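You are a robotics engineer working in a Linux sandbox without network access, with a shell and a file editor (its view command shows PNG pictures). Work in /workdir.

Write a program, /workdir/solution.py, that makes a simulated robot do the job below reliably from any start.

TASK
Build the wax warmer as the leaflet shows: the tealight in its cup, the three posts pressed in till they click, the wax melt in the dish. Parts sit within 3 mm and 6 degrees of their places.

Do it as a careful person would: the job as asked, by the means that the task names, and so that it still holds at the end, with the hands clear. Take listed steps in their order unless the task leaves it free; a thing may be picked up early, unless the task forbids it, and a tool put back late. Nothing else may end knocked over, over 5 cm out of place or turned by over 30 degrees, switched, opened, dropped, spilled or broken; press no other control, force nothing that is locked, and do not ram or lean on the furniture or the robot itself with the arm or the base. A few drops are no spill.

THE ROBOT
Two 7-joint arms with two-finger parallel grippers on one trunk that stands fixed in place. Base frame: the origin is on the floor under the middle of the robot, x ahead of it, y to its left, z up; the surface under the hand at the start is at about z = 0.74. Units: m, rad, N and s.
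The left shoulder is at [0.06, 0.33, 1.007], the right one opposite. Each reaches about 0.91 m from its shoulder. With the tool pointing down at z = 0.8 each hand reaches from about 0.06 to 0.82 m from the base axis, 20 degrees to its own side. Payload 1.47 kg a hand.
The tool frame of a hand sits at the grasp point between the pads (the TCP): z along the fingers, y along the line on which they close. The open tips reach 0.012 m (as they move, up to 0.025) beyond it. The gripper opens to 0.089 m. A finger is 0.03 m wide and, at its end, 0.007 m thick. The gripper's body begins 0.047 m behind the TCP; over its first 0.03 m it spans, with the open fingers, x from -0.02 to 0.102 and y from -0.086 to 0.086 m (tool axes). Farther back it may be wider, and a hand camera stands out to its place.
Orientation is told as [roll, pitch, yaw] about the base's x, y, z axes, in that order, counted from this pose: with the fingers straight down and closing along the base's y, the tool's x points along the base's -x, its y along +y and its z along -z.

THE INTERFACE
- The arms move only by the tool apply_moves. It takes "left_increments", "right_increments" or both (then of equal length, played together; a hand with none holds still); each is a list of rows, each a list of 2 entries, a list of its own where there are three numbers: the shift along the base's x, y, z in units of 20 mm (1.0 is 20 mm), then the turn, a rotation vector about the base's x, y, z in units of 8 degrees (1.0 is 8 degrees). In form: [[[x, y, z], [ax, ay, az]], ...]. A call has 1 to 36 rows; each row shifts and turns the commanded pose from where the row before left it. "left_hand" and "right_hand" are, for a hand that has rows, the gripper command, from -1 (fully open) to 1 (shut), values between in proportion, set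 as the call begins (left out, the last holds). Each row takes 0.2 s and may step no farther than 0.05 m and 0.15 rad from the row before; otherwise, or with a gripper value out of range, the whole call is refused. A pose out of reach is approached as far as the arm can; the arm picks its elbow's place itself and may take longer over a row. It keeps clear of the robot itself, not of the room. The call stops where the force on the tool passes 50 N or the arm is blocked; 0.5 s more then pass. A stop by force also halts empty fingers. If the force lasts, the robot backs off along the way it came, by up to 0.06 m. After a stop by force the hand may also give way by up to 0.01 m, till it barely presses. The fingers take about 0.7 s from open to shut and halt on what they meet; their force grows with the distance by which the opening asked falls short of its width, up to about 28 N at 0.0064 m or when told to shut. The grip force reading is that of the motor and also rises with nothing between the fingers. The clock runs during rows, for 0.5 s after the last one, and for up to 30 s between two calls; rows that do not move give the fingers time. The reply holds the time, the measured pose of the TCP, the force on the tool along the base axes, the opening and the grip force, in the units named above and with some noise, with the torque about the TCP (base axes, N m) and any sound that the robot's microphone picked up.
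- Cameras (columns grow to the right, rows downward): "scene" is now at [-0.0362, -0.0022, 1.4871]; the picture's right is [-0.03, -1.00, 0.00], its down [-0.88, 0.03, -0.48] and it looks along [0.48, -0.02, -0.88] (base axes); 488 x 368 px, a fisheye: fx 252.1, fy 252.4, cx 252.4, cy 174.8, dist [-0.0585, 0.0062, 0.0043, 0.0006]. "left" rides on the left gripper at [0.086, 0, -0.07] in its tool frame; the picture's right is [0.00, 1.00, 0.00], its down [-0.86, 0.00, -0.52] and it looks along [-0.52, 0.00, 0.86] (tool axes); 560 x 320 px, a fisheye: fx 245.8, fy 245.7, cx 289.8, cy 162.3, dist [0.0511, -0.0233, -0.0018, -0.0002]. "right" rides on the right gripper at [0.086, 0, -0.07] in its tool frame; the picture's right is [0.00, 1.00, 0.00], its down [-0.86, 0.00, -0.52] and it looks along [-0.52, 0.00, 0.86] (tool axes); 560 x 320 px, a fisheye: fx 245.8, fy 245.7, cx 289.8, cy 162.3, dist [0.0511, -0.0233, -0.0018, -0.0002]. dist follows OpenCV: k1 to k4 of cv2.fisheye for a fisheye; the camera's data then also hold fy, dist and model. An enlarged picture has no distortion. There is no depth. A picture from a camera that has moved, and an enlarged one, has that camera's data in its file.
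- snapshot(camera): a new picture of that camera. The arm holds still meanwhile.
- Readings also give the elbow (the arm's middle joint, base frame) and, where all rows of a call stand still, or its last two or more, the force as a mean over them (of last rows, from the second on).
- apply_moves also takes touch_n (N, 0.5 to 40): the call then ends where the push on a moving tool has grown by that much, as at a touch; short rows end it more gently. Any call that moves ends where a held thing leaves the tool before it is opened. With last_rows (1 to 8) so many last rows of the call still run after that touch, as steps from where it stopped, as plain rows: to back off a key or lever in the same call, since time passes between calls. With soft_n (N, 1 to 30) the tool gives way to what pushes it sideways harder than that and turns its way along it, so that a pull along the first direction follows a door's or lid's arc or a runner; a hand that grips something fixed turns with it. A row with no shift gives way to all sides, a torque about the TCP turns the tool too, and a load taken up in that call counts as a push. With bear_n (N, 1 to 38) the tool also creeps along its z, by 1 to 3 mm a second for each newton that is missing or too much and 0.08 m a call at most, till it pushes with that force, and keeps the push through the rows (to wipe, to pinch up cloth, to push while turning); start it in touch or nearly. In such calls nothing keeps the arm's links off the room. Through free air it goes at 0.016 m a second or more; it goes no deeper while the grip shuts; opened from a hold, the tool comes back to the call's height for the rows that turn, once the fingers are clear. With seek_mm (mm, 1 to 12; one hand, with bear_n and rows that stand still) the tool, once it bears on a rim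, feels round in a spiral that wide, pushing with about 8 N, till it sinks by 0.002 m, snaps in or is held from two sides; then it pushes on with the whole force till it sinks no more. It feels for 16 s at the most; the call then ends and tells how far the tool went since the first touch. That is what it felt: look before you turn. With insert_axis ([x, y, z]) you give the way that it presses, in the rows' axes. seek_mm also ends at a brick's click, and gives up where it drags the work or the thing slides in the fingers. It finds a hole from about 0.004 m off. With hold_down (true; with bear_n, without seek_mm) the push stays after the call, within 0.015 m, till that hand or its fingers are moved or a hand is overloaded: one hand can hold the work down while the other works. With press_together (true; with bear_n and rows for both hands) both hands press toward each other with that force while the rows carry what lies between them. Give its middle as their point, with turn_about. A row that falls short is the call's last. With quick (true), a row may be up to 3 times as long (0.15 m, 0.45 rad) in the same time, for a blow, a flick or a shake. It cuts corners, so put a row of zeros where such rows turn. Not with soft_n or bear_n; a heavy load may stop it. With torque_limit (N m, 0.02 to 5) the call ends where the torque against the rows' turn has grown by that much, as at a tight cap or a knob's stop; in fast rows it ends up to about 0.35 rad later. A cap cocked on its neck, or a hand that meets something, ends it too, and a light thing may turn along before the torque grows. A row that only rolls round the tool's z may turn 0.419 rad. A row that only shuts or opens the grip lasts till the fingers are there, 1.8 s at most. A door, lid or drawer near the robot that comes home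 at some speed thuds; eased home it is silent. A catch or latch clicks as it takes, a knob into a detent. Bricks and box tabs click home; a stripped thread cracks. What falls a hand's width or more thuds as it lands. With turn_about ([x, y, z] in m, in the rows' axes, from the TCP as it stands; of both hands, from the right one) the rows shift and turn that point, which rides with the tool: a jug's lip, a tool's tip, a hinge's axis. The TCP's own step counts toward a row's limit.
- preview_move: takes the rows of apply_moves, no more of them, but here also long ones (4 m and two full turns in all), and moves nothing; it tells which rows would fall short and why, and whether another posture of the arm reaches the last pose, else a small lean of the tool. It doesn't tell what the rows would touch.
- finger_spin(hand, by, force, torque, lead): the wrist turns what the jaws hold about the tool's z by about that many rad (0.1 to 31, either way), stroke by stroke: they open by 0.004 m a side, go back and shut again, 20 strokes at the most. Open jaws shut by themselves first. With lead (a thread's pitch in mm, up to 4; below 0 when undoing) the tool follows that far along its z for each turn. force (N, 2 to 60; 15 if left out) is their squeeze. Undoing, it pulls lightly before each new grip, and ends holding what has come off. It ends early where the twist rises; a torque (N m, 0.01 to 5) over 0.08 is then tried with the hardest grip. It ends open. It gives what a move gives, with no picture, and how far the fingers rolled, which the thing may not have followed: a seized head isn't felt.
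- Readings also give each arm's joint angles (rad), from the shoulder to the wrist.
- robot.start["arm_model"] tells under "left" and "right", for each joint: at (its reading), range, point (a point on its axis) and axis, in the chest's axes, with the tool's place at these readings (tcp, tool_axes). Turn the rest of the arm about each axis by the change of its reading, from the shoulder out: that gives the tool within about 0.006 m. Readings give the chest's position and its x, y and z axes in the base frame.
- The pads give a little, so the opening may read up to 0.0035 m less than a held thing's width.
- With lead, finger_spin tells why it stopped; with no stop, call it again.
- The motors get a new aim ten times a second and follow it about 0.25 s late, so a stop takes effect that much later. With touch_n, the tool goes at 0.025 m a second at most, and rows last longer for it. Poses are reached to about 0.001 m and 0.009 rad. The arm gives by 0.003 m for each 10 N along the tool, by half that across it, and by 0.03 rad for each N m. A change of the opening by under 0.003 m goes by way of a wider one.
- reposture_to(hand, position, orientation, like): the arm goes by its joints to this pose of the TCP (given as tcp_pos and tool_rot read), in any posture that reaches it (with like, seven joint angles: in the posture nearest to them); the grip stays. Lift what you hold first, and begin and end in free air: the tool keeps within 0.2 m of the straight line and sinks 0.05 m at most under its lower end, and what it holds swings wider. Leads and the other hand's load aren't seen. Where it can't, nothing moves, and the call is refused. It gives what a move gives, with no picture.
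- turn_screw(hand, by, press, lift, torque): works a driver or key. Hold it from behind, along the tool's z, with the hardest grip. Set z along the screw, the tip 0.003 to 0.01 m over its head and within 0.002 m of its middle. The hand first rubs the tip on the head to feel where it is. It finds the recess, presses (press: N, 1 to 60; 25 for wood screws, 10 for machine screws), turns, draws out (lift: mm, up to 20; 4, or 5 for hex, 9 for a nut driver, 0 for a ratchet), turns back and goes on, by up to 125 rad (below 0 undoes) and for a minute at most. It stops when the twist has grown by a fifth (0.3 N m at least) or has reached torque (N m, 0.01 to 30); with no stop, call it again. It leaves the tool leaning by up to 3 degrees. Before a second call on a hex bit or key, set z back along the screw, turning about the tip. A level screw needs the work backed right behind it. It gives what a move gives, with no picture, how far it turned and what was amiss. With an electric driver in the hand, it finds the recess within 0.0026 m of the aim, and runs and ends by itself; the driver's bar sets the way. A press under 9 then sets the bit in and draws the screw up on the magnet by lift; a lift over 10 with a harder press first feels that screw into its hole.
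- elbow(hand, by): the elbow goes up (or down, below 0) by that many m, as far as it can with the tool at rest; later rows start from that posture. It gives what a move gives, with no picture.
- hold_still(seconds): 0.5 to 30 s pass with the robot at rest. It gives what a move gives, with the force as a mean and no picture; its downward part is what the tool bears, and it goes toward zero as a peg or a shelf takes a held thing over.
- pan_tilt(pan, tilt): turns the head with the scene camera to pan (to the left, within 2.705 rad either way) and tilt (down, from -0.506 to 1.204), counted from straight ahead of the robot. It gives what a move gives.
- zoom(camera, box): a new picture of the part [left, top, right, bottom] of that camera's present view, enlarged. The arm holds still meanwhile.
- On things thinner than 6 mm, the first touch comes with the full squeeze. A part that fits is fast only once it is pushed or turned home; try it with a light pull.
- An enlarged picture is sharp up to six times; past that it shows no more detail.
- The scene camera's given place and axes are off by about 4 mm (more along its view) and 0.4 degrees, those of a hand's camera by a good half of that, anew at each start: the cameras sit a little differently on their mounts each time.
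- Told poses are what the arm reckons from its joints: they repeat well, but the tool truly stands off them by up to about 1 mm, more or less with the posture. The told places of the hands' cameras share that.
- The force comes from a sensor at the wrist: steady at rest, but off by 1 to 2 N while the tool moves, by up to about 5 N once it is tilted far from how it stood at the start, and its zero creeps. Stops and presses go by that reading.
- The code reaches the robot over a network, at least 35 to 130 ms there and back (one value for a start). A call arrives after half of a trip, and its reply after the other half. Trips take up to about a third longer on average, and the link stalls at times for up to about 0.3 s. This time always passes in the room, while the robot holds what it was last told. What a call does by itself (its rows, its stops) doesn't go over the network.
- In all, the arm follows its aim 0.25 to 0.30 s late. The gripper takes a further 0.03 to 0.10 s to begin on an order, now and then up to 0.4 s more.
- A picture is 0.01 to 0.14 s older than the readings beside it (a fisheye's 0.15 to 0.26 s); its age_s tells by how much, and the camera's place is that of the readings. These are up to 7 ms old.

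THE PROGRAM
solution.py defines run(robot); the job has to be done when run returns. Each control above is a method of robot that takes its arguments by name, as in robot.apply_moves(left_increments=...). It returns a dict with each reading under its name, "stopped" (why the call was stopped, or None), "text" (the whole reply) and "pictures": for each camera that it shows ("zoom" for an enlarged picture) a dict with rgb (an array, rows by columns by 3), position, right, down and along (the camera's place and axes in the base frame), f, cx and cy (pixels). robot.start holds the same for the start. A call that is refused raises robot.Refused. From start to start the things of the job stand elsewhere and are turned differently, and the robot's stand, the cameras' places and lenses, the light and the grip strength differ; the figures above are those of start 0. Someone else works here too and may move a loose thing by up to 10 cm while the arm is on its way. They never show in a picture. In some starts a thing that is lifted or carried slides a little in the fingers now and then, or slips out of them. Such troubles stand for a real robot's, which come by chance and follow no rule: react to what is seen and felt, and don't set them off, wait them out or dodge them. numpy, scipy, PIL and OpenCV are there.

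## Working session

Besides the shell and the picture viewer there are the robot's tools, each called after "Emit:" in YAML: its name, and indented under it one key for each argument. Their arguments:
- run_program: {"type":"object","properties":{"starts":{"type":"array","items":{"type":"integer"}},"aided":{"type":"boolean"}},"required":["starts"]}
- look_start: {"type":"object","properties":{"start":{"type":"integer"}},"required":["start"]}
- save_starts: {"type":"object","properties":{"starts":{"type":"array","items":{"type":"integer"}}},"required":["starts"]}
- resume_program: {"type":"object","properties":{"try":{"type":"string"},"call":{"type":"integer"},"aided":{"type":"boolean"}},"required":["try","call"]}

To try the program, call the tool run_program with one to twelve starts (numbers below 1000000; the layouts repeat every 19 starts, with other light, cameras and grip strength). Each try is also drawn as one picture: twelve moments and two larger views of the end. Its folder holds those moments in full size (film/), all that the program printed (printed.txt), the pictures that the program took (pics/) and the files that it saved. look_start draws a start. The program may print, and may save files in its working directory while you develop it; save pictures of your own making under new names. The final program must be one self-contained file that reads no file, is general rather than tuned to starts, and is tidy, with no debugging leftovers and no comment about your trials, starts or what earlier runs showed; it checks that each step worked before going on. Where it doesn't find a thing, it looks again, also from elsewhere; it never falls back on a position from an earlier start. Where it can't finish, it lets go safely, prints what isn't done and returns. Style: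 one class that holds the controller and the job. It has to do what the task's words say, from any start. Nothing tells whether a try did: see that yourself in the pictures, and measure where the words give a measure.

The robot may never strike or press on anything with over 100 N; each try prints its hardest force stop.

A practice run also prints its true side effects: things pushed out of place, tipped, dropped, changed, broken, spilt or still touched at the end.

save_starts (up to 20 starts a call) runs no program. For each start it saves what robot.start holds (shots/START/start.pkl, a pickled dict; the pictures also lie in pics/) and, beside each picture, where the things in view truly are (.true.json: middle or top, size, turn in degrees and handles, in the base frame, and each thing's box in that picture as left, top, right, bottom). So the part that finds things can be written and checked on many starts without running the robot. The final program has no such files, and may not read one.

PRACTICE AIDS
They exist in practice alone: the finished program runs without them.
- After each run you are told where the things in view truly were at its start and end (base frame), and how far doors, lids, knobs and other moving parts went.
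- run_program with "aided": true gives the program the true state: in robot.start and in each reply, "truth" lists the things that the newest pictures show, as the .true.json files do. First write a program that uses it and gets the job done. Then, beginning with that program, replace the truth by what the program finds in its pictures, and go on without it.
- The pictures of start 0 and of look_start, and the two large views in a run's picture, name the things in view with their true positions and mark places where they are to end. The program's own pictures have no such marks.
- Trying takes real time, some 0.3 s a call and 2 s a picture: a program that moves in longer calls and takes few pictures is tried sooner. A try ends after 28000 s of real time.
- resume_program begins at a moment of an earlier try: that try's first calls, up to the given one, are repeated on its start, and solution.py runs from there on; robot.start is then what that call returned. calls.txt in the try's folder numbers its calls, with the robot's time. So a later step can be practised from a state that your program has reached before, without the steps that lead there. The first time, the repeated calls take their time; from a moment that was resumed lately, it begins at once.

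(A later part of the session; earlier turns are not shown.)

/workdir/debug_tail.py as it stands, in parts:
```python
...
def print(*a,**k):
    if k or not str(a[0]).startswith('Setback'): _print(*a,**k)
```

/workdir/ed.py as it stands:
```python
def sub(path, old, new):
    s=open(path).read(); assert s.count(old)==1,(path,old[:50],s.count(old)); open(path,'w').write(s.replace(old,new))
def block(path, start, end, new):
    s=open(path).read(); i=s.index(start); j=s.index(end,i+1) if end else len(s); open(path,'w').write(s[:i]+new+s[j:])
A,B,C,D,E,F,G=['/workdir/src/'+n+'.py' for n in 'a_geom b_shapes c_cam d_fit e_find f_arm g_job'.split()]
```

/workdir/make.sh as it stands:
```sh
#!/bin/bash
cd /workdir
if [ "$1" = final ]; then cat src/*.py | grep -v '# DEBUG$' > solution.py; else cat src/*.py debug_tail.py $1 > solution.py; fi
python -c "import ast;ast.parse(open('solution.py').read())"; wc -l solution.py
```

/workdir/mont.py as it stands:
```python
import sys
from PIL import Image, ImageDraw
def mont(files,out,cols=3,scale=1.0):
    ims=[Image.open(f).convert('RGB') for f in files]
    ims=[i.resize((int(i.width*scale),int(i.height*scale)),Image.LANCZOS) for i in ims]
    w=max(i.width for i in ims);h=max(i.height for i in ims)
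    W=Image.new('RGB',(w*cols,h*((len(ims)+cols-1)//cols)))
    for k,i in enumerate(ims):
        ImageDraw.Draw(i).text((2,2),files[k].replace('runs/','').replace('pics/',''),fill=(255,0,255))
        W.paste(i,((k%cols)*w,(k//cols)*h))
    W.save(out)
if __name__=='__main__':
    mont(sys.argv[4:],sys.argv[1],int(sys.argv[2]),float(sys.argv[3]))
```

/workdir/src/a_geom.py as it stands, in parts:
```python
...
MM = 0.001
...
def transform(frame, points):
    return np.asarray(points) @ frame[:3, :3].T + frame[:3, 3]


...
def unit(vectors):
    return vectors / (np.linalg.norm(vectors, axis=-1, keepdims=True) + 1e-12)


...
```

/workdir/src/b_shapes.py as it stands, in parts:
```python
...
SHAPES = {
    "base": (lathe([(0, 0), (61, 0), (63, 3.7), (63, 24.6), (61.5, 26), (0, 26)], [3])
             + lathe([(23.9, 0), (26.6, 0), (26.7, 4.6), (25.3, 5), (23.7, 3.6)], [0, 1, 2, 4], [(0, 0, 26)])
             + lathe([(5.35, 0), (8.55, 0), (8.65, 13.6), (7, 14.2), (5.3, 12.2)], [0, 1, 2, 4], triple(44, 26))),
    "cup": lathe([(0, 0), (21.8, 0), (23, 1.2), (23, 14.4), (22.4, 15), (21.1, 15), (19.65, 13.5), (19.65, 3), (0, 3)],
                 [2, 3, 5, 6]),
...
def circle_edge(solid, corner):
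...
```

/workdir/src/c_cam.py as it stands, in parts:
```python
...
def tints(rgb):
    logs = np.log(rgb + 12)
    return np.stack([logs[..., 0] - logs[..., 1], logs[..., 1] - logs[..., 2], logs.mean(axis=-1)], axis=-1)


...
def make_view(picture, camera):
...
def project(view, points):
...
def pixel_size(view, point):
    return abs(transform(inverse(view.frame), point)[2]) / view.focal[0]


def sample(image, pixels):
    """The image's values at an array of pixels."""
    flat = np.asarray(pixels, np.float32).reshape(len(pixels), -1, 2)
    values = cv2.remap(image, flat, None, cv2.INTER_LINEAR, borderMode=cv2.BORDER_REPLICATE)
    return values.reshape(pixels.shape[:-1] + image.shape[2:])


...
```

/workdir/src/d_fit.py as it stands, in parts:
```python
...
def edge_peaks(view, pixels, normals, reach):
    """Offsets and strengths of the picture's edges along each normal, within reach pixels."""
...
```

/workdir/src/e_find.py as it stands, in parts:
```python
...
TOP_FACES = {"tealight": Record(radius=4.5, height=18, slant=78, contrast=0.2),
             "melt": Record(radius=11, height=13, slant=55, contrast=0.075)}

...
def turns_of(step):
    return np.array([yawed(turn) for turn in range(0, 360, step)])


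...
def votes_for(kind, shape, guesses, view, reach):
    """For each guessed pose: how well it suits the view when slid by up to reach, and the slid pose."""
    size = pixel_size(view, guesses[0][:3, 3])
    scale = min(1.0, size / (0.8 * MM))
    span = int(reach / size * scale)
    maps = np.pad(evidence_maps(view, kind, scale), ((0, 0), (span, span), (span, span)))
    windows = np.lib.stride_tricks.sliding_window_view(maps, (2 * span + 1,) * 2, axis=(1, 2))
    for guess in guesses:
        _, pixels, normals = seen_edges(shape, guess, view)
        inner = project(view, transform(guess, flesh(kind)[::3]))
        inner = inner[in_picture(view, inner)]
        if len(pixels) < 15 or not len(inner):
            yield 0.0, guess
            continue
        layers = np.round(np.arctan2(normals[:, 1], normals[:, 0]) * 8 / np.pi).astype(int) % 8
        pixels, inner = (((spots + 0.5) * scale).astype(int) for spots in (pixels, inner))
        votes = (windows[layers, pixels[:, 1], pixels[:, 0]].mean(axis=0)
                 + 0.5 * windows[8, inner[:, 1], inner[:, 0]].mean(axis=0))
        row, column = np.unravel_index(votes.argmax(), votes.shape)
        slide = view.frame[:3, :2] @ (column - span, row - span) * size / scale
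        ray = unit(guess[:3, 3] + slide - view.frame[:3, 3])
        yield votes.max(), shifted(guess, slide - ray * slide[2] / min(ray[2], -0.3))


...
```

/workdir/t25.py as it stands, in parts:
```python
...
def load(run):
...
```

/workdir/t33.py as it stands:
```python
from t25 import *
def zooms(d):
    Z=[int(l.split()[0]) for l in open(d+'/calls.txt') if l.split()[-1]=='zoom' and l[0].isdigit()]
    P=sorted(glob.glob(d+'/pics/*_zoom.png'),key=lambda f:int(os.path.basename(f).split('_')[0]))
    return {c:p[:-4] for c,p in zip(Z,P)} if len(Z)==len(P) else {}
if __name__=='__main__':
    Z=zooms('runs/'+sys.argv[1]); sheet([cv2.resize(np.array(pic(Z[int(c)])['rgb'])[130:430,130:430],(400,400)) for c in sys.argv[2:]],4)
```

```bash
cd /workdir && python - <<'EOF'
from ed import *
sub(E,"((0, 0), (span, span), (span, span))","((0, 0), (span, span + 1), (span, span + 1))")
EOF
(timeout 560 python t34.py 0 & timeout 560 python t34.py 1; wait)
cat > t35.py <<'EOF'
from t33 import *
O=pickle.load(open('melt0.pkl','rb'))+pickle.load(open('melt1.pkl','rb'))
R=[]
for o in O:
    if 50<o['tilt']<130 or o['score']<0.5: continue
    v=make_view(pic(o['file']),o['cam']); f=o['frame']; ps=pixel_size(v,f[:3,3])
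    spoke=np.linspace((0,0,13),(11,0,13),16)*MM
    px=project(v,np.array([transform(f@t,spoke) for t in turns_of(10)]))
    sm=cv2.GaussianBlur(v.rgb,(0,0),0.5*MM/ps); T=tints(sample(sm,px)); ptp=np.ptp(T[...,2])
    pts,_=circle_edge(SHAPES['melt'][0],3)
    fs=[]
    for inset in (1.0,1.3,1.6):
        q=pts*(1-inset/16.7,1-inset/16.7,1); P=project(v,transform(f,q)); n=unit(project(v,transform(f,pts))-P)
        off,st=edge_peaks(v,P,n,int(0.5*MM/ps)+1)
        st=st*(np.abs(off)<0.5*MM/ps)
        fs+=[st.max(axis=1).mean(),np.median(st.max(axis=1))]
    R.append((o['tilt']>90,ps/MM,ptp,np.ptp(np.log(sample(sm,px)[...,0]+12)),*fs)); 
R=np.array(R)
for up in (0,1):
    print('over' if up else 'upright',(R[:,0]==up).sum()); print(np.round(np.percentile(R[R[:,0]==up,1:],[0,2,10,25,50,75,90,98,100],axis=0),3))
np.save('R.npy',R)
EOF
python t35.py
```

```text
130 29 4
230 116 6
upright 192
[[0.144 0.122 0.005 0.007 0.    0.012 0.    0.019 0.01 ]
 [0.144 0.165 0.058 0.009 0.    0.019 0.013 0.024 0.019]
 [0.145 0.186 0.088 0.019 0.    0.029 0.021 0.032 0.027]
 [0.147 0.237 0.142 0.027 0.015 0.038 0.034 0.039 0.035]
 [0.184 0.289 0.181 0.041 0.038 0.051 0.047 0.05  0.046]
 [0.185 0.335 0.228 0.06  0.053 0.066 0.062 0.065 0.059]
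 [0.188 0.432 0.313 0.079 0.073 0.082 0.077 0.082 0.075]
 [0.207 0.486 0.355 0.138 0.082 0.152 0.086 0.104 0.083]
 [0.231 0.521 0.386 0.258 0.089 0.171 0.097 0.165 0.095]]
over 138
[[0.142 0.013 0.002 0.024 0.    0.037 0.    0.073 0.   ]
 [0.143 0.014 0.004 0.029 0.    0.049 0.    0.089 0.   ]
 [0.143 0.019 0.013 0.046 0.    0.092 0.    0.123 0.   ]
 [0.145 0.049 0.04  0.079 0.    0.138 0.013 0.166 0.023]
 [0.183 0.077 0.066 0.13  0.025 0.185 0.039 0.204 0.038]
 [0.188 0.098 0.078 0.147 0.034 0.214 0.066 0.243 0.054]
 [0.311 0.171 0.144 0.198 0.044 0.26  0.156 0.289 0.134]
 [0.321 0.233 0.182 0.231 0.053 0.339 0.359 0.344 0.324]
 [0.322 0.247 0.198 0.338 0.145 0.353 0.403 0.369 0.387]]
```

```bash
cd /workdir && python - <<'EOF'
import numpy as np
np.set_printoptions(precision=3,suppress=True,linewidth=200)
R=np.load('R.npy'); U=R[R[:,0]==0]; V=R[R[:,0]==1]
for k in (4,6,8):
    print(k,np.sort(U[:,2]/U[:,k])[:8],np.sort(V[:,2]/V[:,k])[-14:])
print(np.sort(U[:,2])[:10],np.sort(V[:,2])[-36:])
print(V[np.argsort(-V[:,2]/V[:,8])[:8]])
EOF
```

```text
4 [1.312 1.652 1.734 1.936 2.1   2.161 2.204 2.25 ] [2.762 2.803 3.16  3.588 3.763 4.189 4.273 4.348 5.133 5.465 5.57  6.348 6.399 7.12 ]
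6 [1.269 1.558 1.829 1.921 1.941 2.126 2.184 2.235] [1.63  1.734 1.904 1.927 1.951 2.027 2.033 2.055 2.099 2.101 2.212 2.272 2.626 2.685]
8 [1.546 1.784 1.974 1.993 2.062 2.157 2.282 2.323] [1.127 1.194 1.212 1.316 1.361 1.369 1.388 1.409 1.416 1.419 1.446 1.449 1.489 1.727]
[0.122 0.125 0.144 0.157 0.166 0.17  0.171 0.171 0.173 0.175] [0.097 0.098 0.098 0.099 0.101 0.101 0.103 0.103 0.104 0.108 0.108 0.108 0.111 0.119 0.122 0.126 0.13  0.14  0.142 0.143 0.157 0.166 0.183 0.188 0.203 0.205 0.213 0.213 0.215 0.217 0.219 0.223 0.233
 0.233 0.241 0.247]
[[1.    0.181 0.217 0.143 0.135 0.031 0.098 0.036 0.125 0.035]
 [1.    0.182 0.14  0.116 0.06  0.001 0.086 0.015 0.094 0.017]
 [1.    0.31  0.219 0.17  0.039 0.    0.104 0.    0.151 0.   ]
 [1.    0.309 0.205 0.157 0.048 0.    0.108 0.    0.142 0.   ]
 [1.    0.309 0.213 0.165 0.057 0.    0.105 0.    0.15  0.   ]
 [1.    0.313 0.241 0.188 0.038 0.    0.125 0.    0.17  0.   ]
 [1.    0.184 0.103 0.08  0.024 0.    0.038 0.022 0.073 0.032]
 [1.    0.308 0.233 0.18  0.033 0.    0.115 0.    0.168 0.   ]]
```

```bash
cd /workdir && sed -i 's/slant=55, contrast=0.075/slant=55, contrast=0.09/' src/e_find.py && sed -i "s/^PLAN=.*/PLAN=dict(post=(0.2,1.0))/; s/^STOP=.*/STOP='ring'/" h_drop.py && ./make.sh h_drop.py
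```

```text
1756 solution.py
```

Emit:
run_program:
  starts: [276,277,278,279,280,281,282,283,284,285]
  aided: true

```text
start 276: the program ran to its end; ended at 872 s after 351 calls; force stops 0; side effects: none; picture: runs/043_start276/film.png
truly, at the start (base frame, m): warmer base middle [0.702, -0.071, 0.76], turned -17.0 degrees; amber candle cup middle [0.523, -0.046, 0.747], turned -129.0 degrees; white tealight middle [0.629, -0.302, 0.761], turned 71.0 degrees; three-armed ring middle [0.593, 0.167, 0.754], turned 178.0 degrees; melt dish middle [0.761, -0.362, 0.761], turned -80.0 degrees; flower wax melt middle [0.673, -0.417, 0.749], turned -88.0 degrees; brass post middle [0.737, 0.215, 0.794], turned 90.0 degrees; brass post middle [0.737, 0.155, 0.794], turned 90.0 degrees; brass post middle [0.737, 0.095, 0.794], turned 90.0 degrees; teal t-shirt middle [0.673, 0.484, 0.79], its own corners (two of the hem, then the upper outer ends) [[0.772, 0.441, 0.746], [0.74, 0.46, 0.745], [0.77, 0.524, 0.775], [0.77, 0.509, 0.748]], the middle of its top edge [0.615, 0.506, 0.822], 12% lying open; washing basket middle [0.67, 0.49, 0.782], turned -90.0 degrees
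truly, at the end (base frame, m): warmer base middle [0.702, -0.071, 0.76], turned -18.0 degrees; amber candle cup middle [0.702, -0.071, 0.773], turned -117.0 degrees; white tealight middle [0.702, -0.072, 0.782], turned 100.0 degrees; three-armed ring middle [0.593, 0.167, 0.754], turned 178.0 degrees; melt dish middle [0.761, -0.362, 0.761], turned -80.0 degrees; flower wax melt middle [0.673, -0.417, 0.749], turned -88.0 degrees; brass post middle [0.621, 0.027, 0.745], turned -48.0 degrees; brass post middle [0.715, -0.029, 0.812], turned 69.0 degrees; brass post middle [0.732, -0.104, 0.812], turned 93.0 degrees; teal t-shirt middle [0.673, 0.484, 0.79], its own corners (two of the hem, then the upper outer ends) [[0.772, 0.441, 0.746], [0.74, 0.46, 0.745], [0.77, 0.524, 0.775], [0.77, 0.509, 0.748]], the middle of its top edge [0.615, 0.506, 0.822], 12% lying open; washing basket middle [0.67, 0.49, 0.782], turned -90.0 degrees; dish board middle [0.675, -0.285, 0.744], turned -90.0 degrees; folded teal t-shirt middle [0.729, -0.629, 0.769], turned -89.0 degrees
Not done: a post isn't in place; a ring isn't in place; a dish isn't in place; a melt isn't in place

start 277: the program ran to its end; ended at 1033 s after 307 calls; force stops 0; side effects: none; picture: runs/043_start277/film.png
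truly, at the start (base frame, m): warmer base middle [0.615, -0.03, 0.76], turned -85.0 degrees; amber candle cup middle [0.729, -0.114, 0.747], turned 13.0 degrees; white tealight middle [0.641, -0.169, 0.761], turned -31.0 degrees; three-armed ring middle [0.485, -0.057, 0.745], turned -94.0 degrees; melt dish middle [0.667, -0.242, 0.761], turned 10.0 degrees; flower wax melt middle [0.591, -0.367, 0.749], turned -20.0 degrees; brass post middle [0.687, 0.265, 0.794], turned 90.0 degrees; brass post middle [0.687, 0.205, 0.794], turned 90.0 degrees; brass post middle [0.687, 0.145, 0.794], turned 90.0 degrees; post board middle [0.625, 0.205, 0.754], turned -90.0 degrees; dish board middle [0.625, -0.235, 0.744], turned -90.0 degrees
truly, at the end (base frame, m): warmer base middle [0.615, -0.03, 0.76], turned -85.0 degrees; amber candle cup middle [0.615, -0.029, 0.773], turned 32.0 degrees; white tealight middle [0.615, -0.028, 0.782], turned -23.0 degrees; three-armed ring middle [0.485, -0.057, 0.745], turned -94.0 degrees; melt dish middle [0.667, -0.242, 0.761], turned 10.0 degrees; flower wax melt middle [0.591, -0.367, 0.749], turned -20.0 degrees; brass post middle [0.687, 0.265, 0.794], turned 90.0 degrees; brass post middle [0.62, -0.067, 0.772], turned -109.0 degrees; brass post middle [0.659, -0.026, 0.812], turned 99.0 degrees; teal t-shirt middle [0.623, 0.534, 0.79], its own corners (two of the hem, then the upper outer ends) [[0.722, 0.491, 0.746], [0.69, 0.51, 0.745], [0.72, 0.574, 0.775], [0.72, 0.559, 0.748]], the middle of its top edge [0.564, 0.556, 0.822], 12% lying open; washing basket middle [0.62, 0.54, 0.782], turned -90.0 degrees; folded teal t-shirt middle [0.679, -0.579, 0.769], turned -89.0 degrees; dish board middle [0.625, -0.235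, 0.744], turned -90.0 degrees; folded teal t-shirt middle [0.696, -0.574, 0.749], turned -91.0 degrees; post board middle [0.625, 0.205, 0.754], turned -90.0 degrees
Not done: a post isn't in place; a post isn't in place; a ring isn't in place; a dish isn't in place; a melt isn't in place

start 278: the program ran to its end; ended at 519 s after 237 calls; force stops 0; side effects: none; picture: runs/043_start278/film.png
truly, at the start (base frame, m): warmer base middle [0.581, -0.082, 0.76], turned -88.0 degrees; amber candle cup middle [0.55, -0.236, 0.755], turned -34.0 degrees; white tealight middle [0.63, -0.461, 0.752], turned 118.0 degrees; three-armed ring middle [0.404, -0.071, 0.745], turned 31.0 degrees; melt dish middle [0.504, -0.321, 0.761], turned -6.0 degrees; flower wax melt middle [0.388, -0.216, 0.749], turned -96.0 degrees; brass post middle [0.637, 0.165, 0.794], turned 90.0 degrees; brass post middle [0.637, 0.105, 0.794], turned 90.0 degrees; brass post middle [0.637, 0.045, 0.794], turned 90.0 degrees; post board middle [0.575, 0.105, 0.754], turned -90.0 degrees; dish board middle [0.575, -0.335, 0.744], turned -90.0 degrees; wax warmer leaflet middle [0.827, -0.054, 0.873], turned -90.0 degrees; teal t-shirt middle [0.573, 0.434, 0.79], its own corners (two of the hem, then the upper outer ends) [[0.672, 0.391, 0.746], [0.64, 0.41, 0.745], [0.67, 0.474, 0.775], [0.67, 0.459, 0.748]], the middle of its top edge [0.515, 0.456, 0.822], 12% lying open
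truly, at the end (base frame, m): warmer base middle [0.582, -0.082, 0.76], turned -88.0 degrees; amber candle cup middle [0.582, -0.082, 0.773], turned -94.0 degrees; white tealight middle [0.582, -0.082, 0.782], turned -151.0 degrees; three-armed ring middle [0.404, -0.071, 0.745], turned 31.0 degrees; melt dish middle [0.504, -0.321, 0.761], turned -6.0 degrees; flower wax melt middle [0.388, -0.216, 0.749], turned -96.0 degrees; brass post middle [0.558, -0.045, 0.812], turned 1.0 degrees; brass post middle [0.561, -0.121, 0.812], turned 71.0 degrees; brass post middle [0.626, -0.08, 0.812], turned 66.0 degrees; teal t-shirt middle [0.573, 0.434, 0.79], its own corners (two of the hem, then the upper outer ends) [[0.672, 0.391, 0.746], [0.64, 0.41, 0.745], [0.67, 0.474, 0.775], [0.67, 0.459, 0.748]], the middle of its top edge [0.515, 0.456, 0.822], 12% lying open; washing basket middle [0.57, 0.44, 0.782], turned -90.0 degrees; dish board middle [0.575, -0.335, 0.744], turned -90.0 degrees; folded teal t-shirt middle [0.629, -0.679, 0.769], turned -89.0 degrees; folded teal t-shirt middle [0.646, -0.674, 0.749], turned -91.0 degrees
Not done: a ring isn't in place; a dish isn't in place; a melt isn't in place

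start 279: the program ran to its end; ended at 714 s after 280 calls; force stops 0; side effects: none; picture: runs/043_start279/film.png
truly, at the start (base frame, m): warmer base middle [0.587, 0.001, 0.76], turned 172.0 degrees; amber candle cup middle [0.368, -0.327, 0.747], turned 73.0 degrees; white tealight middle [0.536, -0.246, 0.761], turned 56.0 degrees; three-armed ring middle [0.382, 0.122, 0.745], turned -31.0 degrees; melt dish middle [0.615, -0.142, 0.761], turned 22.0 degrees; flower wax melt middle [0.461, -0.205, 0.754], turned 58.0 degrees; brass post middle [0.637, 0.265, 0.794], turned 90.0 degrees; brass post middle [0.637, 0.205, 0.794], turned 90.0 degrees; brass post middle [0.637, 0.145, 0.794], turned 90.0 degrees; post board middle [0.575, 0.205, 0.754], turned -90.0 degrees; dish board middle [0.575, -0.235, 0.744], turned -90.0 degrees
truly, at the end (base frame, m): warmer base middle [0.587, 0.001, 0.76], turned 171.0 degrees; amber candle cup middle [0.587, 0.002, 0.773], turned 50.0 degrees; white tealight middle [0.588, 0.002, 0.782], turned 75.0 degrees; three-armed ring middle [0.382, 0.122, 0.745], turned -31.0 degrees; melt dish middle [0.615, -0.142, 0.761], turned 22.0 degrees; flower wax melt middle [0.461, -0.205, 0.754], turned 58.0 degrees; brass post middle [0.553, 0.029, 0.812], turned 170.0 degrees; brass post middle [0.58, -0.042, 0.812], turned 66.0 degrees; brass post middle [0.628, 0.017, 0.812], turned -66.0 degrees; teal t-shirt middle [0.573, 0.534, 0.79], its own corners (two of the hem, then the upper outer ends) [[0.672, 0.491, 0.746], [0.64, 0.51, 0.745], [0.67, 0.574, 0.775], [0.67, 0.559, 0.748]], the middle of its top edge [0.514, 0.556, 0.822], 12% lying open; washing basket middle [0.57, 0.54,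 0.782], turned -90.0 degrees; folded teal t-shirt middle [0.629, -0.579, 0.769], turned -89.0 degrees; folded teal t-shirt middle [0.646, -0.574, 0.749], turned -91.0 degrees; dish board middle [0.575, -0.235, 0.744], turned -90.0 degrees; post board middle [0.575, 0.205, 0.754], turned -90.0 degrees
Not done: a ring isn't in place; a dish isn't in place; a melt isn't in place

start 280: the program ran to its end; ended at 781 s after 338 calls; force stops 0; side effects: none; picture: runs/043_start280/film.png
truly, at the start (base frame, m): warmer base middle [0.471, -0.079, 0.76], turned -177.0 degrees; amber candle cup middle [0.629, -0.28, 0.756], turned -28.0 degrees; white tealight middle [0.527, -0.26, 0.761], turned 17.0 degrees; three-armed ring middle [0.392, 0.156, 0.748], turned 18.0 degrees; melt dish middle [0.39, -0.362, 0.752], turned 93.0 degrees; flower wax melt middle [0.583, -0.143, 0.749], turned -47.0 degrees; brass post middle [0.576, 0.214, 0.794], turned 101.0 degrees; brass post middle [0.587, 0.155, 0.794], turned 101.0 degrees; brass post middle [0.598, 0.096, 0.794], turned 101.0 degrees; post board middle [0.526, 0.144, 0.754], turned -79.0 degrees; dish board middle [0.579, -0.289, 0.744], turned -88.0 degrees; teal t-shirt middle [0.573, 0.484, 0.79], its own corners (two of the hem, then the upper outer ends) [[0.672, 0.441, 0.746], [0.64, 0.46, 0.745], [0.67, 0.524, 0.775], [0.67, 0.509, 0.748]], the middle of its top edge [0.515, 0.506, 0.822], 12% lying open; wax warmer leaflet middle [0.81, 0.071, 0.873], turned -105.0 degrees; washing basket middle [0.57, 0.49, 0.782], turned -90.0 degrees
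truly, at the end (base frame, m): warmer base middle [0.471, -0.078, 0.76], turned -177.0 degrees; amber candle cup middle [0.471, -0.079, 0.773], turned -15.0 degrees; white tealight middle [0.471, -0.078, 0.782], turned 35.0 degrees; three-armed ring middle [0.392, 0.156, 0.748], turned 18.0 degrees; melt dish middle [0.39, -0.362, 0.752], turned 93.0 degrees; flower wax melt middle [0.583, -0.143, 0.749], turned -47.0 degrees; brass post middle [0.432, -0.059, 0.812], turned 104.0 degrees; brass post middle [0.474, -0.122, 0.812], turned 49.0 degrees; brass post middle [0.508, -0.054, 0.812], turned 109.0 degrees; teal t-shirt middle [0.573, 0.484, 0.79], its own corners (two of the hem, then the upper outer ends) [[0.672, 0.441, 0.746], [0.64, 0.46, 0.745], [0.67, 0.524, 0.775], [0.67, 0.509, 0.748]], the middle of its top edge [0.515, 0.506, 0.822], 12% lying open; washing basket middle [0.57, 0.49, 0.782], turned -90.0 degrees; dish board middle [0.579, -0.289, 0.744], turned -88.0 degrees; folded teal t-shirt middle [0.629, -0.629, 0.769], turned -89.0 degrees; folded teal t-shirt middle [0.646, -0.624, 0.749], turned -91.0 degrees; post board middle [0.526, 0.144, 0.754], turned -79.0 degrees
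Not done: a ring isn't in place; a dish isn't in place; a melt isn't in place

start 281: the program ran to its end; ended at 738 s after 290 calls; force stops 0; side effects: none; picture: runs/043_start281/film.png
truly, at the start (base frame, m): warmer base middle [0.598, 0.042, 0.76], turned -103.0 degrees; amber candle cup middle [0.478, -0.204, 0.756], turned -9.0 degrees; white tealight middle [0.474, 0.005, 0.752], turned 172.0 degrees; three-armed ring middle [0.513, 0.339, 0.754], turned -89.0 degrees; melt dish middle [0.666, -0.237, 0.761], turned -103.0 degrees; flower wax melt middle [0.559, -0.185, 0.758], turned -122.0 degrees; brass post middle [0.637, 0.315, 0.794], turned 90.0 degrees; brass post middle [0.637, 0.255, 0.794], turned 90.0 degrees; brass post middle [0.637, 0.195, 0.794], turned 90.0 degrees; post board middle [0.575, 0.255, 0.754], turned -90.0 degrees; dish board middle [0.575, -0.185, 0.744], turned -90.0 degrees; wax warmer leaflet middle [0.814, 0.076, 0.873], turned -94.0 degrees; teal t-shirt middle [0.573, 0.584, 0.79], its own corners (two of the hem, then the upper outer ends) [[0.672, 0.541, 0.746], [0.64, 0.56, 0.745], [0.67, 0.624, 0.775], [0.67, 0.609, 0.748]], the middle of its top edge [0.514, 0.606, 0.822], 12% lying open; washing basket middle [0.57, 0.59, 0.782], turned -90.0 degrees
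truly, at the end (base frame, m): warmer base middle [0.598, 0.042, 0.76], turned -103.0 degrees; amber candle cup middle [0.599, 0.042, 0.773], turned 8.0 degrees; white tealight middle [0.599, 0.041, 0.782], turned -174.0 degrees; three-armed ring middle [0.513, 0.339, 0.754], turned -89.0 degrees; melt dish middle [0.666, -0.237, 0.761], turned -103.0 degrees; flower wax melt middle [0.559, -0.185, 0.758], turned -122.0 degrees; brass post middle [0.569, 0.009, 0.812], turned -103.0 degrees; brass post middle [0.585, 0.084, 0.812], turned 62.0 degrees; brass post middle [0.641, 0.032, 0.812], turned 27.0 degrees; teal t-shirt middle [0.573, 0.584, 0.79], its own corners (two of the hem, then the upper outer ends) [[0.672, 0.541, 0.746], [0.64, 0.56, 0.745], [0.67, 0.624, 0.775], [0.67, 0.609, 0.748]], the middle of its top edge [0.514, 0.606, 0.822], 12% lying open; folded teal t-shirt middle [0.629, -0.529, 0.769], turned -89.0 degrees; washing basket middle [0.57, 0.59, 0.782], turned -90.0 degrees; folded teal t-shirt middle [0.646, -0.524, 0.749], turned -91.0 degrees; post board middle [0.575, 0.255, 0.754], turned -90.0 degrees; dish board middle [0.575, -0.185, 0.744], turned -90.0 degrees
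Not done: a ring isn't in place; a dish isn't in place; a melt isn't in place

start 282: the program ran to its end; ended at 694 s after 285 calls; force stops 0; side effects: none; picture: runs/043_start282/film.png
truly, at the start (base frame, m): warmer base middle [0.702, -0.132, 0.76], turned -69.0 degrees; amber candle cup middle [0.755, -0.286, 0.756], turned 69.0 degrees; white tealight middle [0.55, -0.069, 0.752], turned 131.0 degrees; three-armed ring middle [0.562, 0.132, 0.752], turned -162.0 degrees; melt dish middle [0.665, -0.4, 0.761], turned 115.0 degrees; flower wax melt middle [0.553, -0.168, 0.749], turned 141.0 degrees; brass post middle [0.737, 0.165, 0.794], turned 90.0 degrees; brass post middle [0.737, 0.105, 0.794], turned 90.0 degrees; brass post middle [0.737, 0.045, 0.794], turned 90.0 degrees; post board middle [0.675, 0.105, 0.754], turned -90.0 degrees
truly, at the end (base frame, m): warmer base middle [0.702, -0.132, 0.76], turned -69.0 degrees; amber candle cup middle [0.702, -0.132, 0.773], turned 90.0 degrees; white tealight middle [0.703, -0.133, 0.782], turned 122.0 degrees; three-armed ring middle [0.562, 0.132, 0.752], turned -162.0 degrees; melt dish middle [0.665, -0.4, 0.761], turned 115.0 degrees; flower wax melt middle [0.553, -0.168, 0.749], turned 141.0 degrees; brass post middle [0.668, -0.105, 0.812], turned 169.0 degrees; brass post middle [0.695, -0.176, 0.812], turned 74.0 degrees; brass post middle [0.743, -0.117, 0.812], turned 51.0 degrees; teal t-shirt middle [0.673, 0.434, 0.79], its own corners (two of the hem, then the upper outer ends) [[0.772, 0.391, 0.746], [0.74, 0.41, 0.745], [0.77, 0.474, 0.775], [0.77, 0.459, 0.748]], the middle of its top edge [0.615, 0.456, 0.822], 12% lying open; washing basket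 middle [0.67, 0.44, 0.782], turned -90.0 degrees; dish board middle [0.684, -0.357, 0.744], turned -93.0 degrees
Not done: a ring isn't in place; a dish isn't in place; a melt isn't in place

start 283: the program ran to its end; ended at 588 s after 255 calls; force stops 0; side effects: none; picture: runs/043_start283/film.png
truly, at the start (base frame, m): warmer base middle [0.497, 0.019, 0.76], turned 9.0 degrees; amber candle cup middle [0.556, -0.23, 0.756], turned 118.0 degrees; white tealight middle [0.385, -0.124, 0.752], turned 158.0 degrees; three-armed ring middle [0.666, -0.024, 0.745], turned -4.0 degrees; melt dish middle [0.66, -0.327, 0.761], turned 138.0 degrees; flower wax melt middle [0.6, -0.11, 0.749], turned -130.0 degrees; brass post middle [0.637, 0.265, 0.794], turned 90.0 degrees; brass post middle [0.637, 0.205, 0.794], turned 90.0 degrees; brass post middle [0.637, 0.145, 0.794], turned 90.0 degrees; teal t-shirt middle [0.573, 0.534, 0.79], its own corners (two of the hem, then the upper outer ends) [[0.672, 0.491, 0.746], [0.64, 0.51, 0.745], [0.67, 0.574, 0.775], [0.67, 0.559, 0.748]], the middle of its top edge [0.514, 0.556, 0.822], 12% lying open; washing basket middle [0.57, 0.54, 0.782], turned -90.0 degrees; dish board middle [0.584, -0.247, 0.744], turned -96.0 degrees
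truly, at the end (base frame, m): warmer base middle [0.497, 0.019, 0.76], turned 9.0 degrees; amber candle cup middle [0.496, 0.019, 0.773], turned 127.0 degrees; white tealight middle [0.497, 0.019, 0.782], turned 165.0 degrees; three-armed ring middle [0.669, -0.026, 0.745], turned -8.0 degrees; melt dish middle [0.66, -0.327, 0.761], turned 138.0 degrees; flower wax melt middle [0.6, -0.11, 0.749], turned -130.0 degrees; brass post middle [0.462, -0.009, 0.812], turned 105.0 degrees; brass post middle [0.49, 0.062, 0.812], turned -111.0 degrees; brass post middle [0.538, 0.003, 0.812], turned 147.0 degrees; teal t-shirt middle [0.573, 0.534, 0.79], its own corners (two of the hem, then the upper outer ends) [[0.672, 0.491, 0.746], [0.64, 0.51, 0.745], [0.67, 0.574, 0.775], [0.67, 0.559, 0.748]], the middle of its top edge [0.514, 0.556, 0.822], 12% lying open; washing basket middle [0.57, 0.54, 0.782], turned -90.0 degrees; folded teal t-shirt middle [0.629, -0.579, 0.769], turned -89.0 degrees; dish board middle [0.584, -0.247, 0.744], turned -96.0 degrees; folded teal t-shirt middle [0.646, -0.574, 0.749], turned -91.0 degrees; post board middle [0.575, 0.205, 0.754], turned -90.0 degrees
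Not done: a ring isn't in place; a dish isn't in place; a melt isn't in place

start 284: the program ran to its end; ended at 868 s after 328 calls; force stops 0; side effects: none; picture: runs/043_start284/film.png
truly, at the start (base frame, m): warmer base middle [0.714, -0.028, 0.76], turned 100.0 degrees; amber candle cup middle [0.566, -0.202, 0.755], turned -105.0 degrees; white tealight middle [0.728, -0.333, 0.761], turned 53.0 degrees; three-armed ring middle [0.565, 0.016, 0.745], turned 121.0 degrees; melt dish middle [0.526, -0.337, 0.752], turned -75.0 degrees; flower wax melt middle [0.679, -0.188, 0.758], turned -170.0 degrees; brass post middle [0.737, 0.265, 0.794], turned 90.0 degrees; brass post middle [0.737, 0.205, 0.794], turned 90.0 degrees; brass post middle [0.737, 0.145, 0.794], turned 90.0 degrees; post board middle [0.675, 0.205, 0.754], turned -90.0 degrees; dish board middle [0.667, -0.257, 0.744], turned -96.0 degrees
truly, at the end (base frame, m): warmer base middle [0.714, -0.028, 0.76], turned 100.0 degrees; amber candle cup middle [0.715, -0.028, 0.773], turned -36.0 degrees; white tealight middle [0.715, -0.028, 0.782], turned 80.0 degrees; three-armed ring middle [0.563, 0.016, 0.745], turned 120.0 degrees; melt dish middle [0.526, -0.337, 0.752], turned -75.0 degrees; flower wax melt middle [0.679, -0.188, 0.758], turned -170.0 degrees; brass post middle [0.671, -0.035, 0.812], turned 175.0 degrees; brass post middle [0.729, 0.013, 0.812], turned 175.0 degrees; brass post middle [0.742, -0.062, 0.812], turned 144.0 degrees; teal t-shirt middle [0.673, 0.534, 0.79], its own corners (two of the hem, then the upper outer ends) [[0.772, 0.491, 0.746], [0.74, 0.51, 0.745], [0.77, 0.574, 0.775], [0.77, 0.559, 0.748]], the middle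 of its top edge [0.614, 0.556, 0.822], 12% lying open; washing basket middle [0.67, 0.54, 0.782], turned -90.0 degrees; dish board middle [0.667, -0.257, 0.744], turned -96.0 degrees; folded teal t-shirt middle [0.729, -0.579, 0.769], turned -89.0 degrees; folded teal t-shirt middle [0.746, -0.574, 0.749], turned -91.0 degrees; post board middle [0.675, 0.205, 0.754], turned -90.0 degrees
Not done: a ring isn't in place; a dish isn't in place; a melt isn't in place

start 285: the program ran to its end; ended at 830 s after 249 calls; force stops 0; side effects: none; picture: runs/043_start285/film.png
truly, at the start (base frame, m): warmer base middle [0.655, -0.103, 0.76], turned -94.0 degrees; amber candle cup middle [0.505, -0.095, 0.747], turned -131.0 degrees; white tealight middle [0.765, -0.175, 0.752], turned -157.0 degrees; three-armed ring middle [0.471, 0.113, 0.745], turned -80.0 degrees; melt dish middle [0.728, -0.25, 0.761], turned 161.0 degrees; flower wax melt middle [0.533, -0.288, 0.749], turned -140.0 degrees; brass post middle [0.737, 0.165, 0.794], turned 90.0 degrees; brass post middle [0.737, 0.105, 0.794], turned 90.0 degrees; brass post middle [0.737, 0.045, 0.794], turned 90.0 degrees; dish board middle [0.675, -0.335, 0.744], turned -90.0 degrees
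truly, at the end (base frame, m): warmer base middle [0.655, -0.103, 0.76], turned -94.0 degrees; amber candle cup middle [0.655, -0.103, 0.773], turned -135.0 degrees; white tealight middle [0.655, -0.103, 0.782], turned -86.0 degrees; three-armed ring middle [0.471, 0.113, 0.745], turned -80.0 degrees; melt dish middle [0.728, -0.25, 0.761], turned 161.0 degrees; flower wax melt middle [0.533, -0.288, 0.749], turned -140.0 degrees; brass post middle [0.737, 0.165, 0.794], turned 90.0 degrees; brass post middle [0.737, 0.105, 0.794], turned 90.0 degrees; brass post middle [0.713, -0.058, 0.764], turned 53.0 degrees; teal t-shirt middle [0.673, 0.434, 0.79], its own corners (two of the hem, then the upper outer ends) [[0.772, 0.391, 0.746], [0.74, 0.41, 0.745], [0.77, 0.474, 0.775], [0.77, 0.459, 0.748]], the middle of its top edge [0.615, 0.456, 0.822], 12% lying open; washing basket middle [0.67, 0.44, 0.782], turned -90.0 degrees; dish board middle [0.675, -0.335, 0.744], turned -90.0 degrees
Not done: a post isn't in place; a post isn't in place; a post isn't in place; a ring isn't in place; a dish isn't in place; a melt isn't in place
```

```bash
cd /workdir; grep -c DROP runs/043_*/log.txt | cut -d: -f2 | xargs; grep -hE 'CRASH|CAPPED' runs/043_*/log.txt; for s in 276 277 285; do echo == $s; n=$(grep -n DROP runs/043_start$s/log.txt | tail -1 | cut -d: -f1); tail -n +$n runs/043_start$s/log.txt | grep -vE ' (base|stroke|sidebase|side|seated) ' | sed 's/  */ /g; s/^[0-9]*s //' | cut -c1-150 | head -32; done
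```

```text
3 2 3 3 3 3 3 3 3 1
1414s c349 CAPPED
1943s c306 CAPPED
1755s c246 CAPPED
== 276
c196 DROP post 10 17 [(array([-83., 98., 6.]), 90)]
c198 SETBACK drop
c203 SETBACK the post isn't in its seat
c205 inspect right post 0.37 | err [-32.2 1. -2.4] tilt 24.3 0 v041
c207 second right post 0.46 | err [-28. 1.7 -3.1] tilt 166.1 0 v042
c207 final | err [-28. 1.7 -3.1] tilt 166.1 0
c207 plan left True 1 21.4 lean 52 30 cost 11.0
c211 check 0.08744126348968982 | err [-30.4 2.7 -3.2] tilt 166.4 0 v043
c213 SETBACK the post has moved
c218 SETBACK the post isn't in its seat
c220 inspect right post 0.44 | err [-58.4 18.5 -0.1] tilt 25.1 0 v046
c222 second right post 0.3 | err [-43.6 16. -23. ] tilt 12.1 0 v047
c228 spot post 0.57 | err [4.8 7.9 0. ] tilt 90.0 90
c230 inspect right post 0.57 | err [0.9 0.1 1.4] tilt 89.2 90 v048
c232 second right post 0.65 | err [-0.7 0.1 -0.1] tilt 90.1 90 v049
c232 final | err [-0.7 0.1 0. ] tilt 90.0 90
c232 plan left True 2 16.2 lean 30 60 cost 5.0
c236 check 0.63 | err [-0.5 1.3 -0.2] tilt 90.2 90 v050
c238 grip 0.0097 27.8 [ 0.1 0.5 -0.3] [0.2, 0.0, 0.1]
c246 held 0.69 1.23 0,0,0 [0.2 0.6 0.6] | err [-0.5 0.5 -0.5] tilt 0.4 0 v052
c248 down post gap 0 short 4.6 [-0.1, 0.3, -0.7]
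c249 down post gap 0 short 3.3 [-0.7, 0.9, -0.1]
c250 down post gap 0 short 2.9 [-6.6, 5.6, 11.7]
c255 held 0.68 1.21 0,0,0 [-0.4 -0. 0.4] | err [-0.8 0.3 -0.2] tilt 0.5 0 v055
c257 down post gap 0 short 5.9 [-0.8, 0.9, 0.0]
c258 down post gap 0 short 4.2 [-1.9, 1.8, 0.9]
c259 down post gap 0 short 3.1 [-1.8, 1.1, -0.4]
c264 held 0.68 1.21 0,0,0 [-1. -0.6 0.1] | err [-0.2 0.9 0.5] tilt 0.9 1 v058
c266 down post gap 0 short 4.7 [-0.5, 0.2, -0.3]
c267 down post gap 0 short 2.5 [-0.8, 0.5, -1.0]
c268 down post gap 0 short 2.5 [-7.2, 4.9, 9.7]
c275 held 0.65 1.34 0,0,0 [ 0. -0.1 0.1] | err [-0.9 0.5 0.7] tilt 90.4 91 v060
== 277
c154 DROP post 15 17 [(array([ 3., -36., 34.]), 93)]
c156 SETBACK drop
c161 SETBACK the post isn't in its seat
c163 inspect right post 0.46 | err [0.1 0.3 0.1] tilt 91.2 93 v034
c165 second right post 0.53 | err [-1.4 0.4 -2.3] tilt 90.3 93 v035
c165 final | err [-1.4 0.4 -2.3] tilt 90.0 93
c169 press [ 0.086 -0.05 0. ] lean 15 y [-0.966 -0. -0.259] tip [ 0.018 -0.007 0.007] dz -0.1 [0.1, 0.7, 0.6]
c175 press [ 0.086 -0.05 0. ] lean 15 y [-0.966 -0. -0.259] tip [ 0.018 -0.007 0.007] dz -0.4 [-0.3, 0.4, 0.3]
c181 press [ 0.086 -0.05 0. ] lean 15 y [-0.966 -0. -0.259] tip [ 0.018 -0.007 0.007] dz -0.4 [-0.4, 0.4, 0.3]
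c189 spot post 0.55 | err [-15. -63.1 -11.1] tilt 47.2 0
c191 inspect left post 0.18 | err [ -5.2 -56.6 -6.5] tilt 1.5 0 v036
c197 spot post 0.39 | err [ -17.3 -122.4 -9.6] tilt 44.1 0
c199 inspect left post 0.2 | err [ 0.3 -119.2 -0.9] tilt 5.5 0 v037
c205 spot post 0.33 | err [ -17.3 -122.4 -9.6] tilt 44.1 0
c207 spot post 0.49 | err [-32. 75.4 3. ] tilt 45.1 93
c209 inspect right post 0.38 | err [-25.9 71. 13.1] tilt 30.4 93 v038
c211 second right post 0.47 | err [-37.5 70. -5.2] tilt 153.5 93 v039
c213 spot post 0.61 | err [-11.8 4.4 -27. ] tilt 90.0 93
c215 spot post 0.57 | err [ 1.7 3.3 -27. ] tilt 90.0 93
c217 spot post 0.44 | err [-23. 8.5 12.8] tilt 5.0 93
c219 inspect right post 0.39 | err [ -1.4 -4.9 -16.3] tilt 88.9 93 v040
c221 second right post 0.5 | err [-0.2 -1.4 -1.2] tilt 90.2 93 v041
c221 final | err [-0.2 -1.4 -1.2] tilt 90.0 93
c224 press [ 0.088 -0.048 0. ] lean 45 y [ 0.966 -0.259 0. ] tip [0.002 0.011 0.015] dz 1.7 [-0.1, 0.1, 0.1]
c230 press [ 0.088 -0.048 0. ] lean 45 y [ 0.966 -0.259 0. ] tip [0.002 0.011 0.015] dz 1.9 [-0.1, 0.5, 0.4]
c236 press [ 0.088 -0.048 0. ] lean 45 y [ 0.966 -0.259 0. ] tip [0.002 0.011 0.015] dz 1.9 [-0.6, 0.5, 0.1]
c244 spot post 0.53 | err [-15.1 -63.2 -11.1] tilt 47.1 0
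c246 inspect left post 0.18 | err [ -5.8 -56.6 -6.8] tilt 1.3 0 v042
c252 spot post 0.38 | err [ -17.2 -122.5 -9.5] tilt 43.9 0
c254 inspect left post 0.23 | err [ -1.6 -118.7 0.8] tilt 0.7 0 v043
c260 spot post 0.33 | err [ -17.2 -122.5 -9.5] tilt 43.9 0
c262 spot post 0.48 | err [-32.5 74.6 3. ] tilt 45.1 93
== 285
c93 DROP post 2 9 [(array([66., 89., 11.]), 99)]
c95 SETBACK drop
c101 spot post 0.56 | err [-80.3 -49.5 25.9] tilt 43.2 99
c103 inspect right post 0.35 | err [-80.3 -44.3 41.7] tilt 29.3 99 v018
c105 second right post 0.17 | err [-91.2 -51.4 25.3] tilt 147.2 99 v019
c111 spot post 0.44 | err [ 6.9 5. -5. ] tilt 90.0 99
c113 inspect right post 0.5 | err [ 1.5 0.6 -2.9] tilt 91.0 99 v020
c115 second right post 0.53 | err [ 2.9 -1.5 -5. ] tilt 90.0 99 v021
c115 final | err [ 2.9 -1.5 -5. ] tilt 90.0 99
c115 plan right True 1 13.8 lean 15 15 cost 5.0
c117 check 0.23 | err [ 1.3 -0.3 -5.4] tilt 90.4 99 v022
c119 SETBACK the post has moved
c125 spot post 0.51 | err [-80.6 -49. 25.8] tilt 43.4 99
c127 inspect right post 0.4 | err [-79.6 -47.1 38.5] tilt 27.3 99 v023
c129 second right post 0.2 | err [-92.6 4.8 -5. ] tilt 90.0 99 v024
c135 spot post 0.33 | err [-80.6 -49. 25.8] tilt 43.4 99
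c137 spot post 0.51 | err [ 3.6 12.8 4. ] tilt 90.0 99
c139 inspect right post 0.46 | err [ 1.2 0.1 -5.2] tilt 91.9 99 v025
c143 second left post 0.67 | err [ 1.5 -2.8 -2.5] tilt 97.6 99 v026
c143 final | err [ 1. -2. -0.8] tilt 97.6 99
c143 plan right False 1 16.9 lean 38 60 cost 5.0
c147 check 0.67 | err [ 0.3 0. -1.5] tilt 98.4 99 v027
c149 grip 0.0096 23.9 [ 0.5 0.8 -0. ] [0.2, 0.0, 0.1]
c157 held 0.38 0.80 32,0,0 [ 0.1 -1.6 -31.9] | err [ 0.5 -1.2 -32.6] tilt 0.8 1 v029
c159 down post gap 0 short -5.5 [0.6, 0.0, -0.6]
c164 held 0.34 0.62 6,0,0 [ 0. -0.1 -6. ] | err [ 1.1 -0.3 -37.9] tilt 0.2 1 v032
c166 down post gap 0 short -5.8 [0.5, 0.1, -0.6]
c171 held 0.23 0.50 8,0,0 [ 1. -1.2 -8.5] | err [ 2.1 -1.3 -47.5] tilt 0.6 1 v035
c173 down post gap 0 short -6.4 [0.6, 0.2, -0.6]
c180 held 0.29 0.35 0,3,0 [-0.3 -2.7 -0.7] | err [12.1 42. 3.7] tilt 98.2 100 v037
c183 SETBACK the post doesn't go in
c190 spot post 0.53 | err [0.3 1. 1.5] tilt 61.8 64
```

```bash
cd /workdir && python mont.py pics/m.png 3 0.8 runs/043_start285/v029* runs/043_start285/v030* runs/043_start285/v026* runs/043_start277/v034* runs/043_start277/v035* runs/043_start276/v053*
```

```text
(no output)
```

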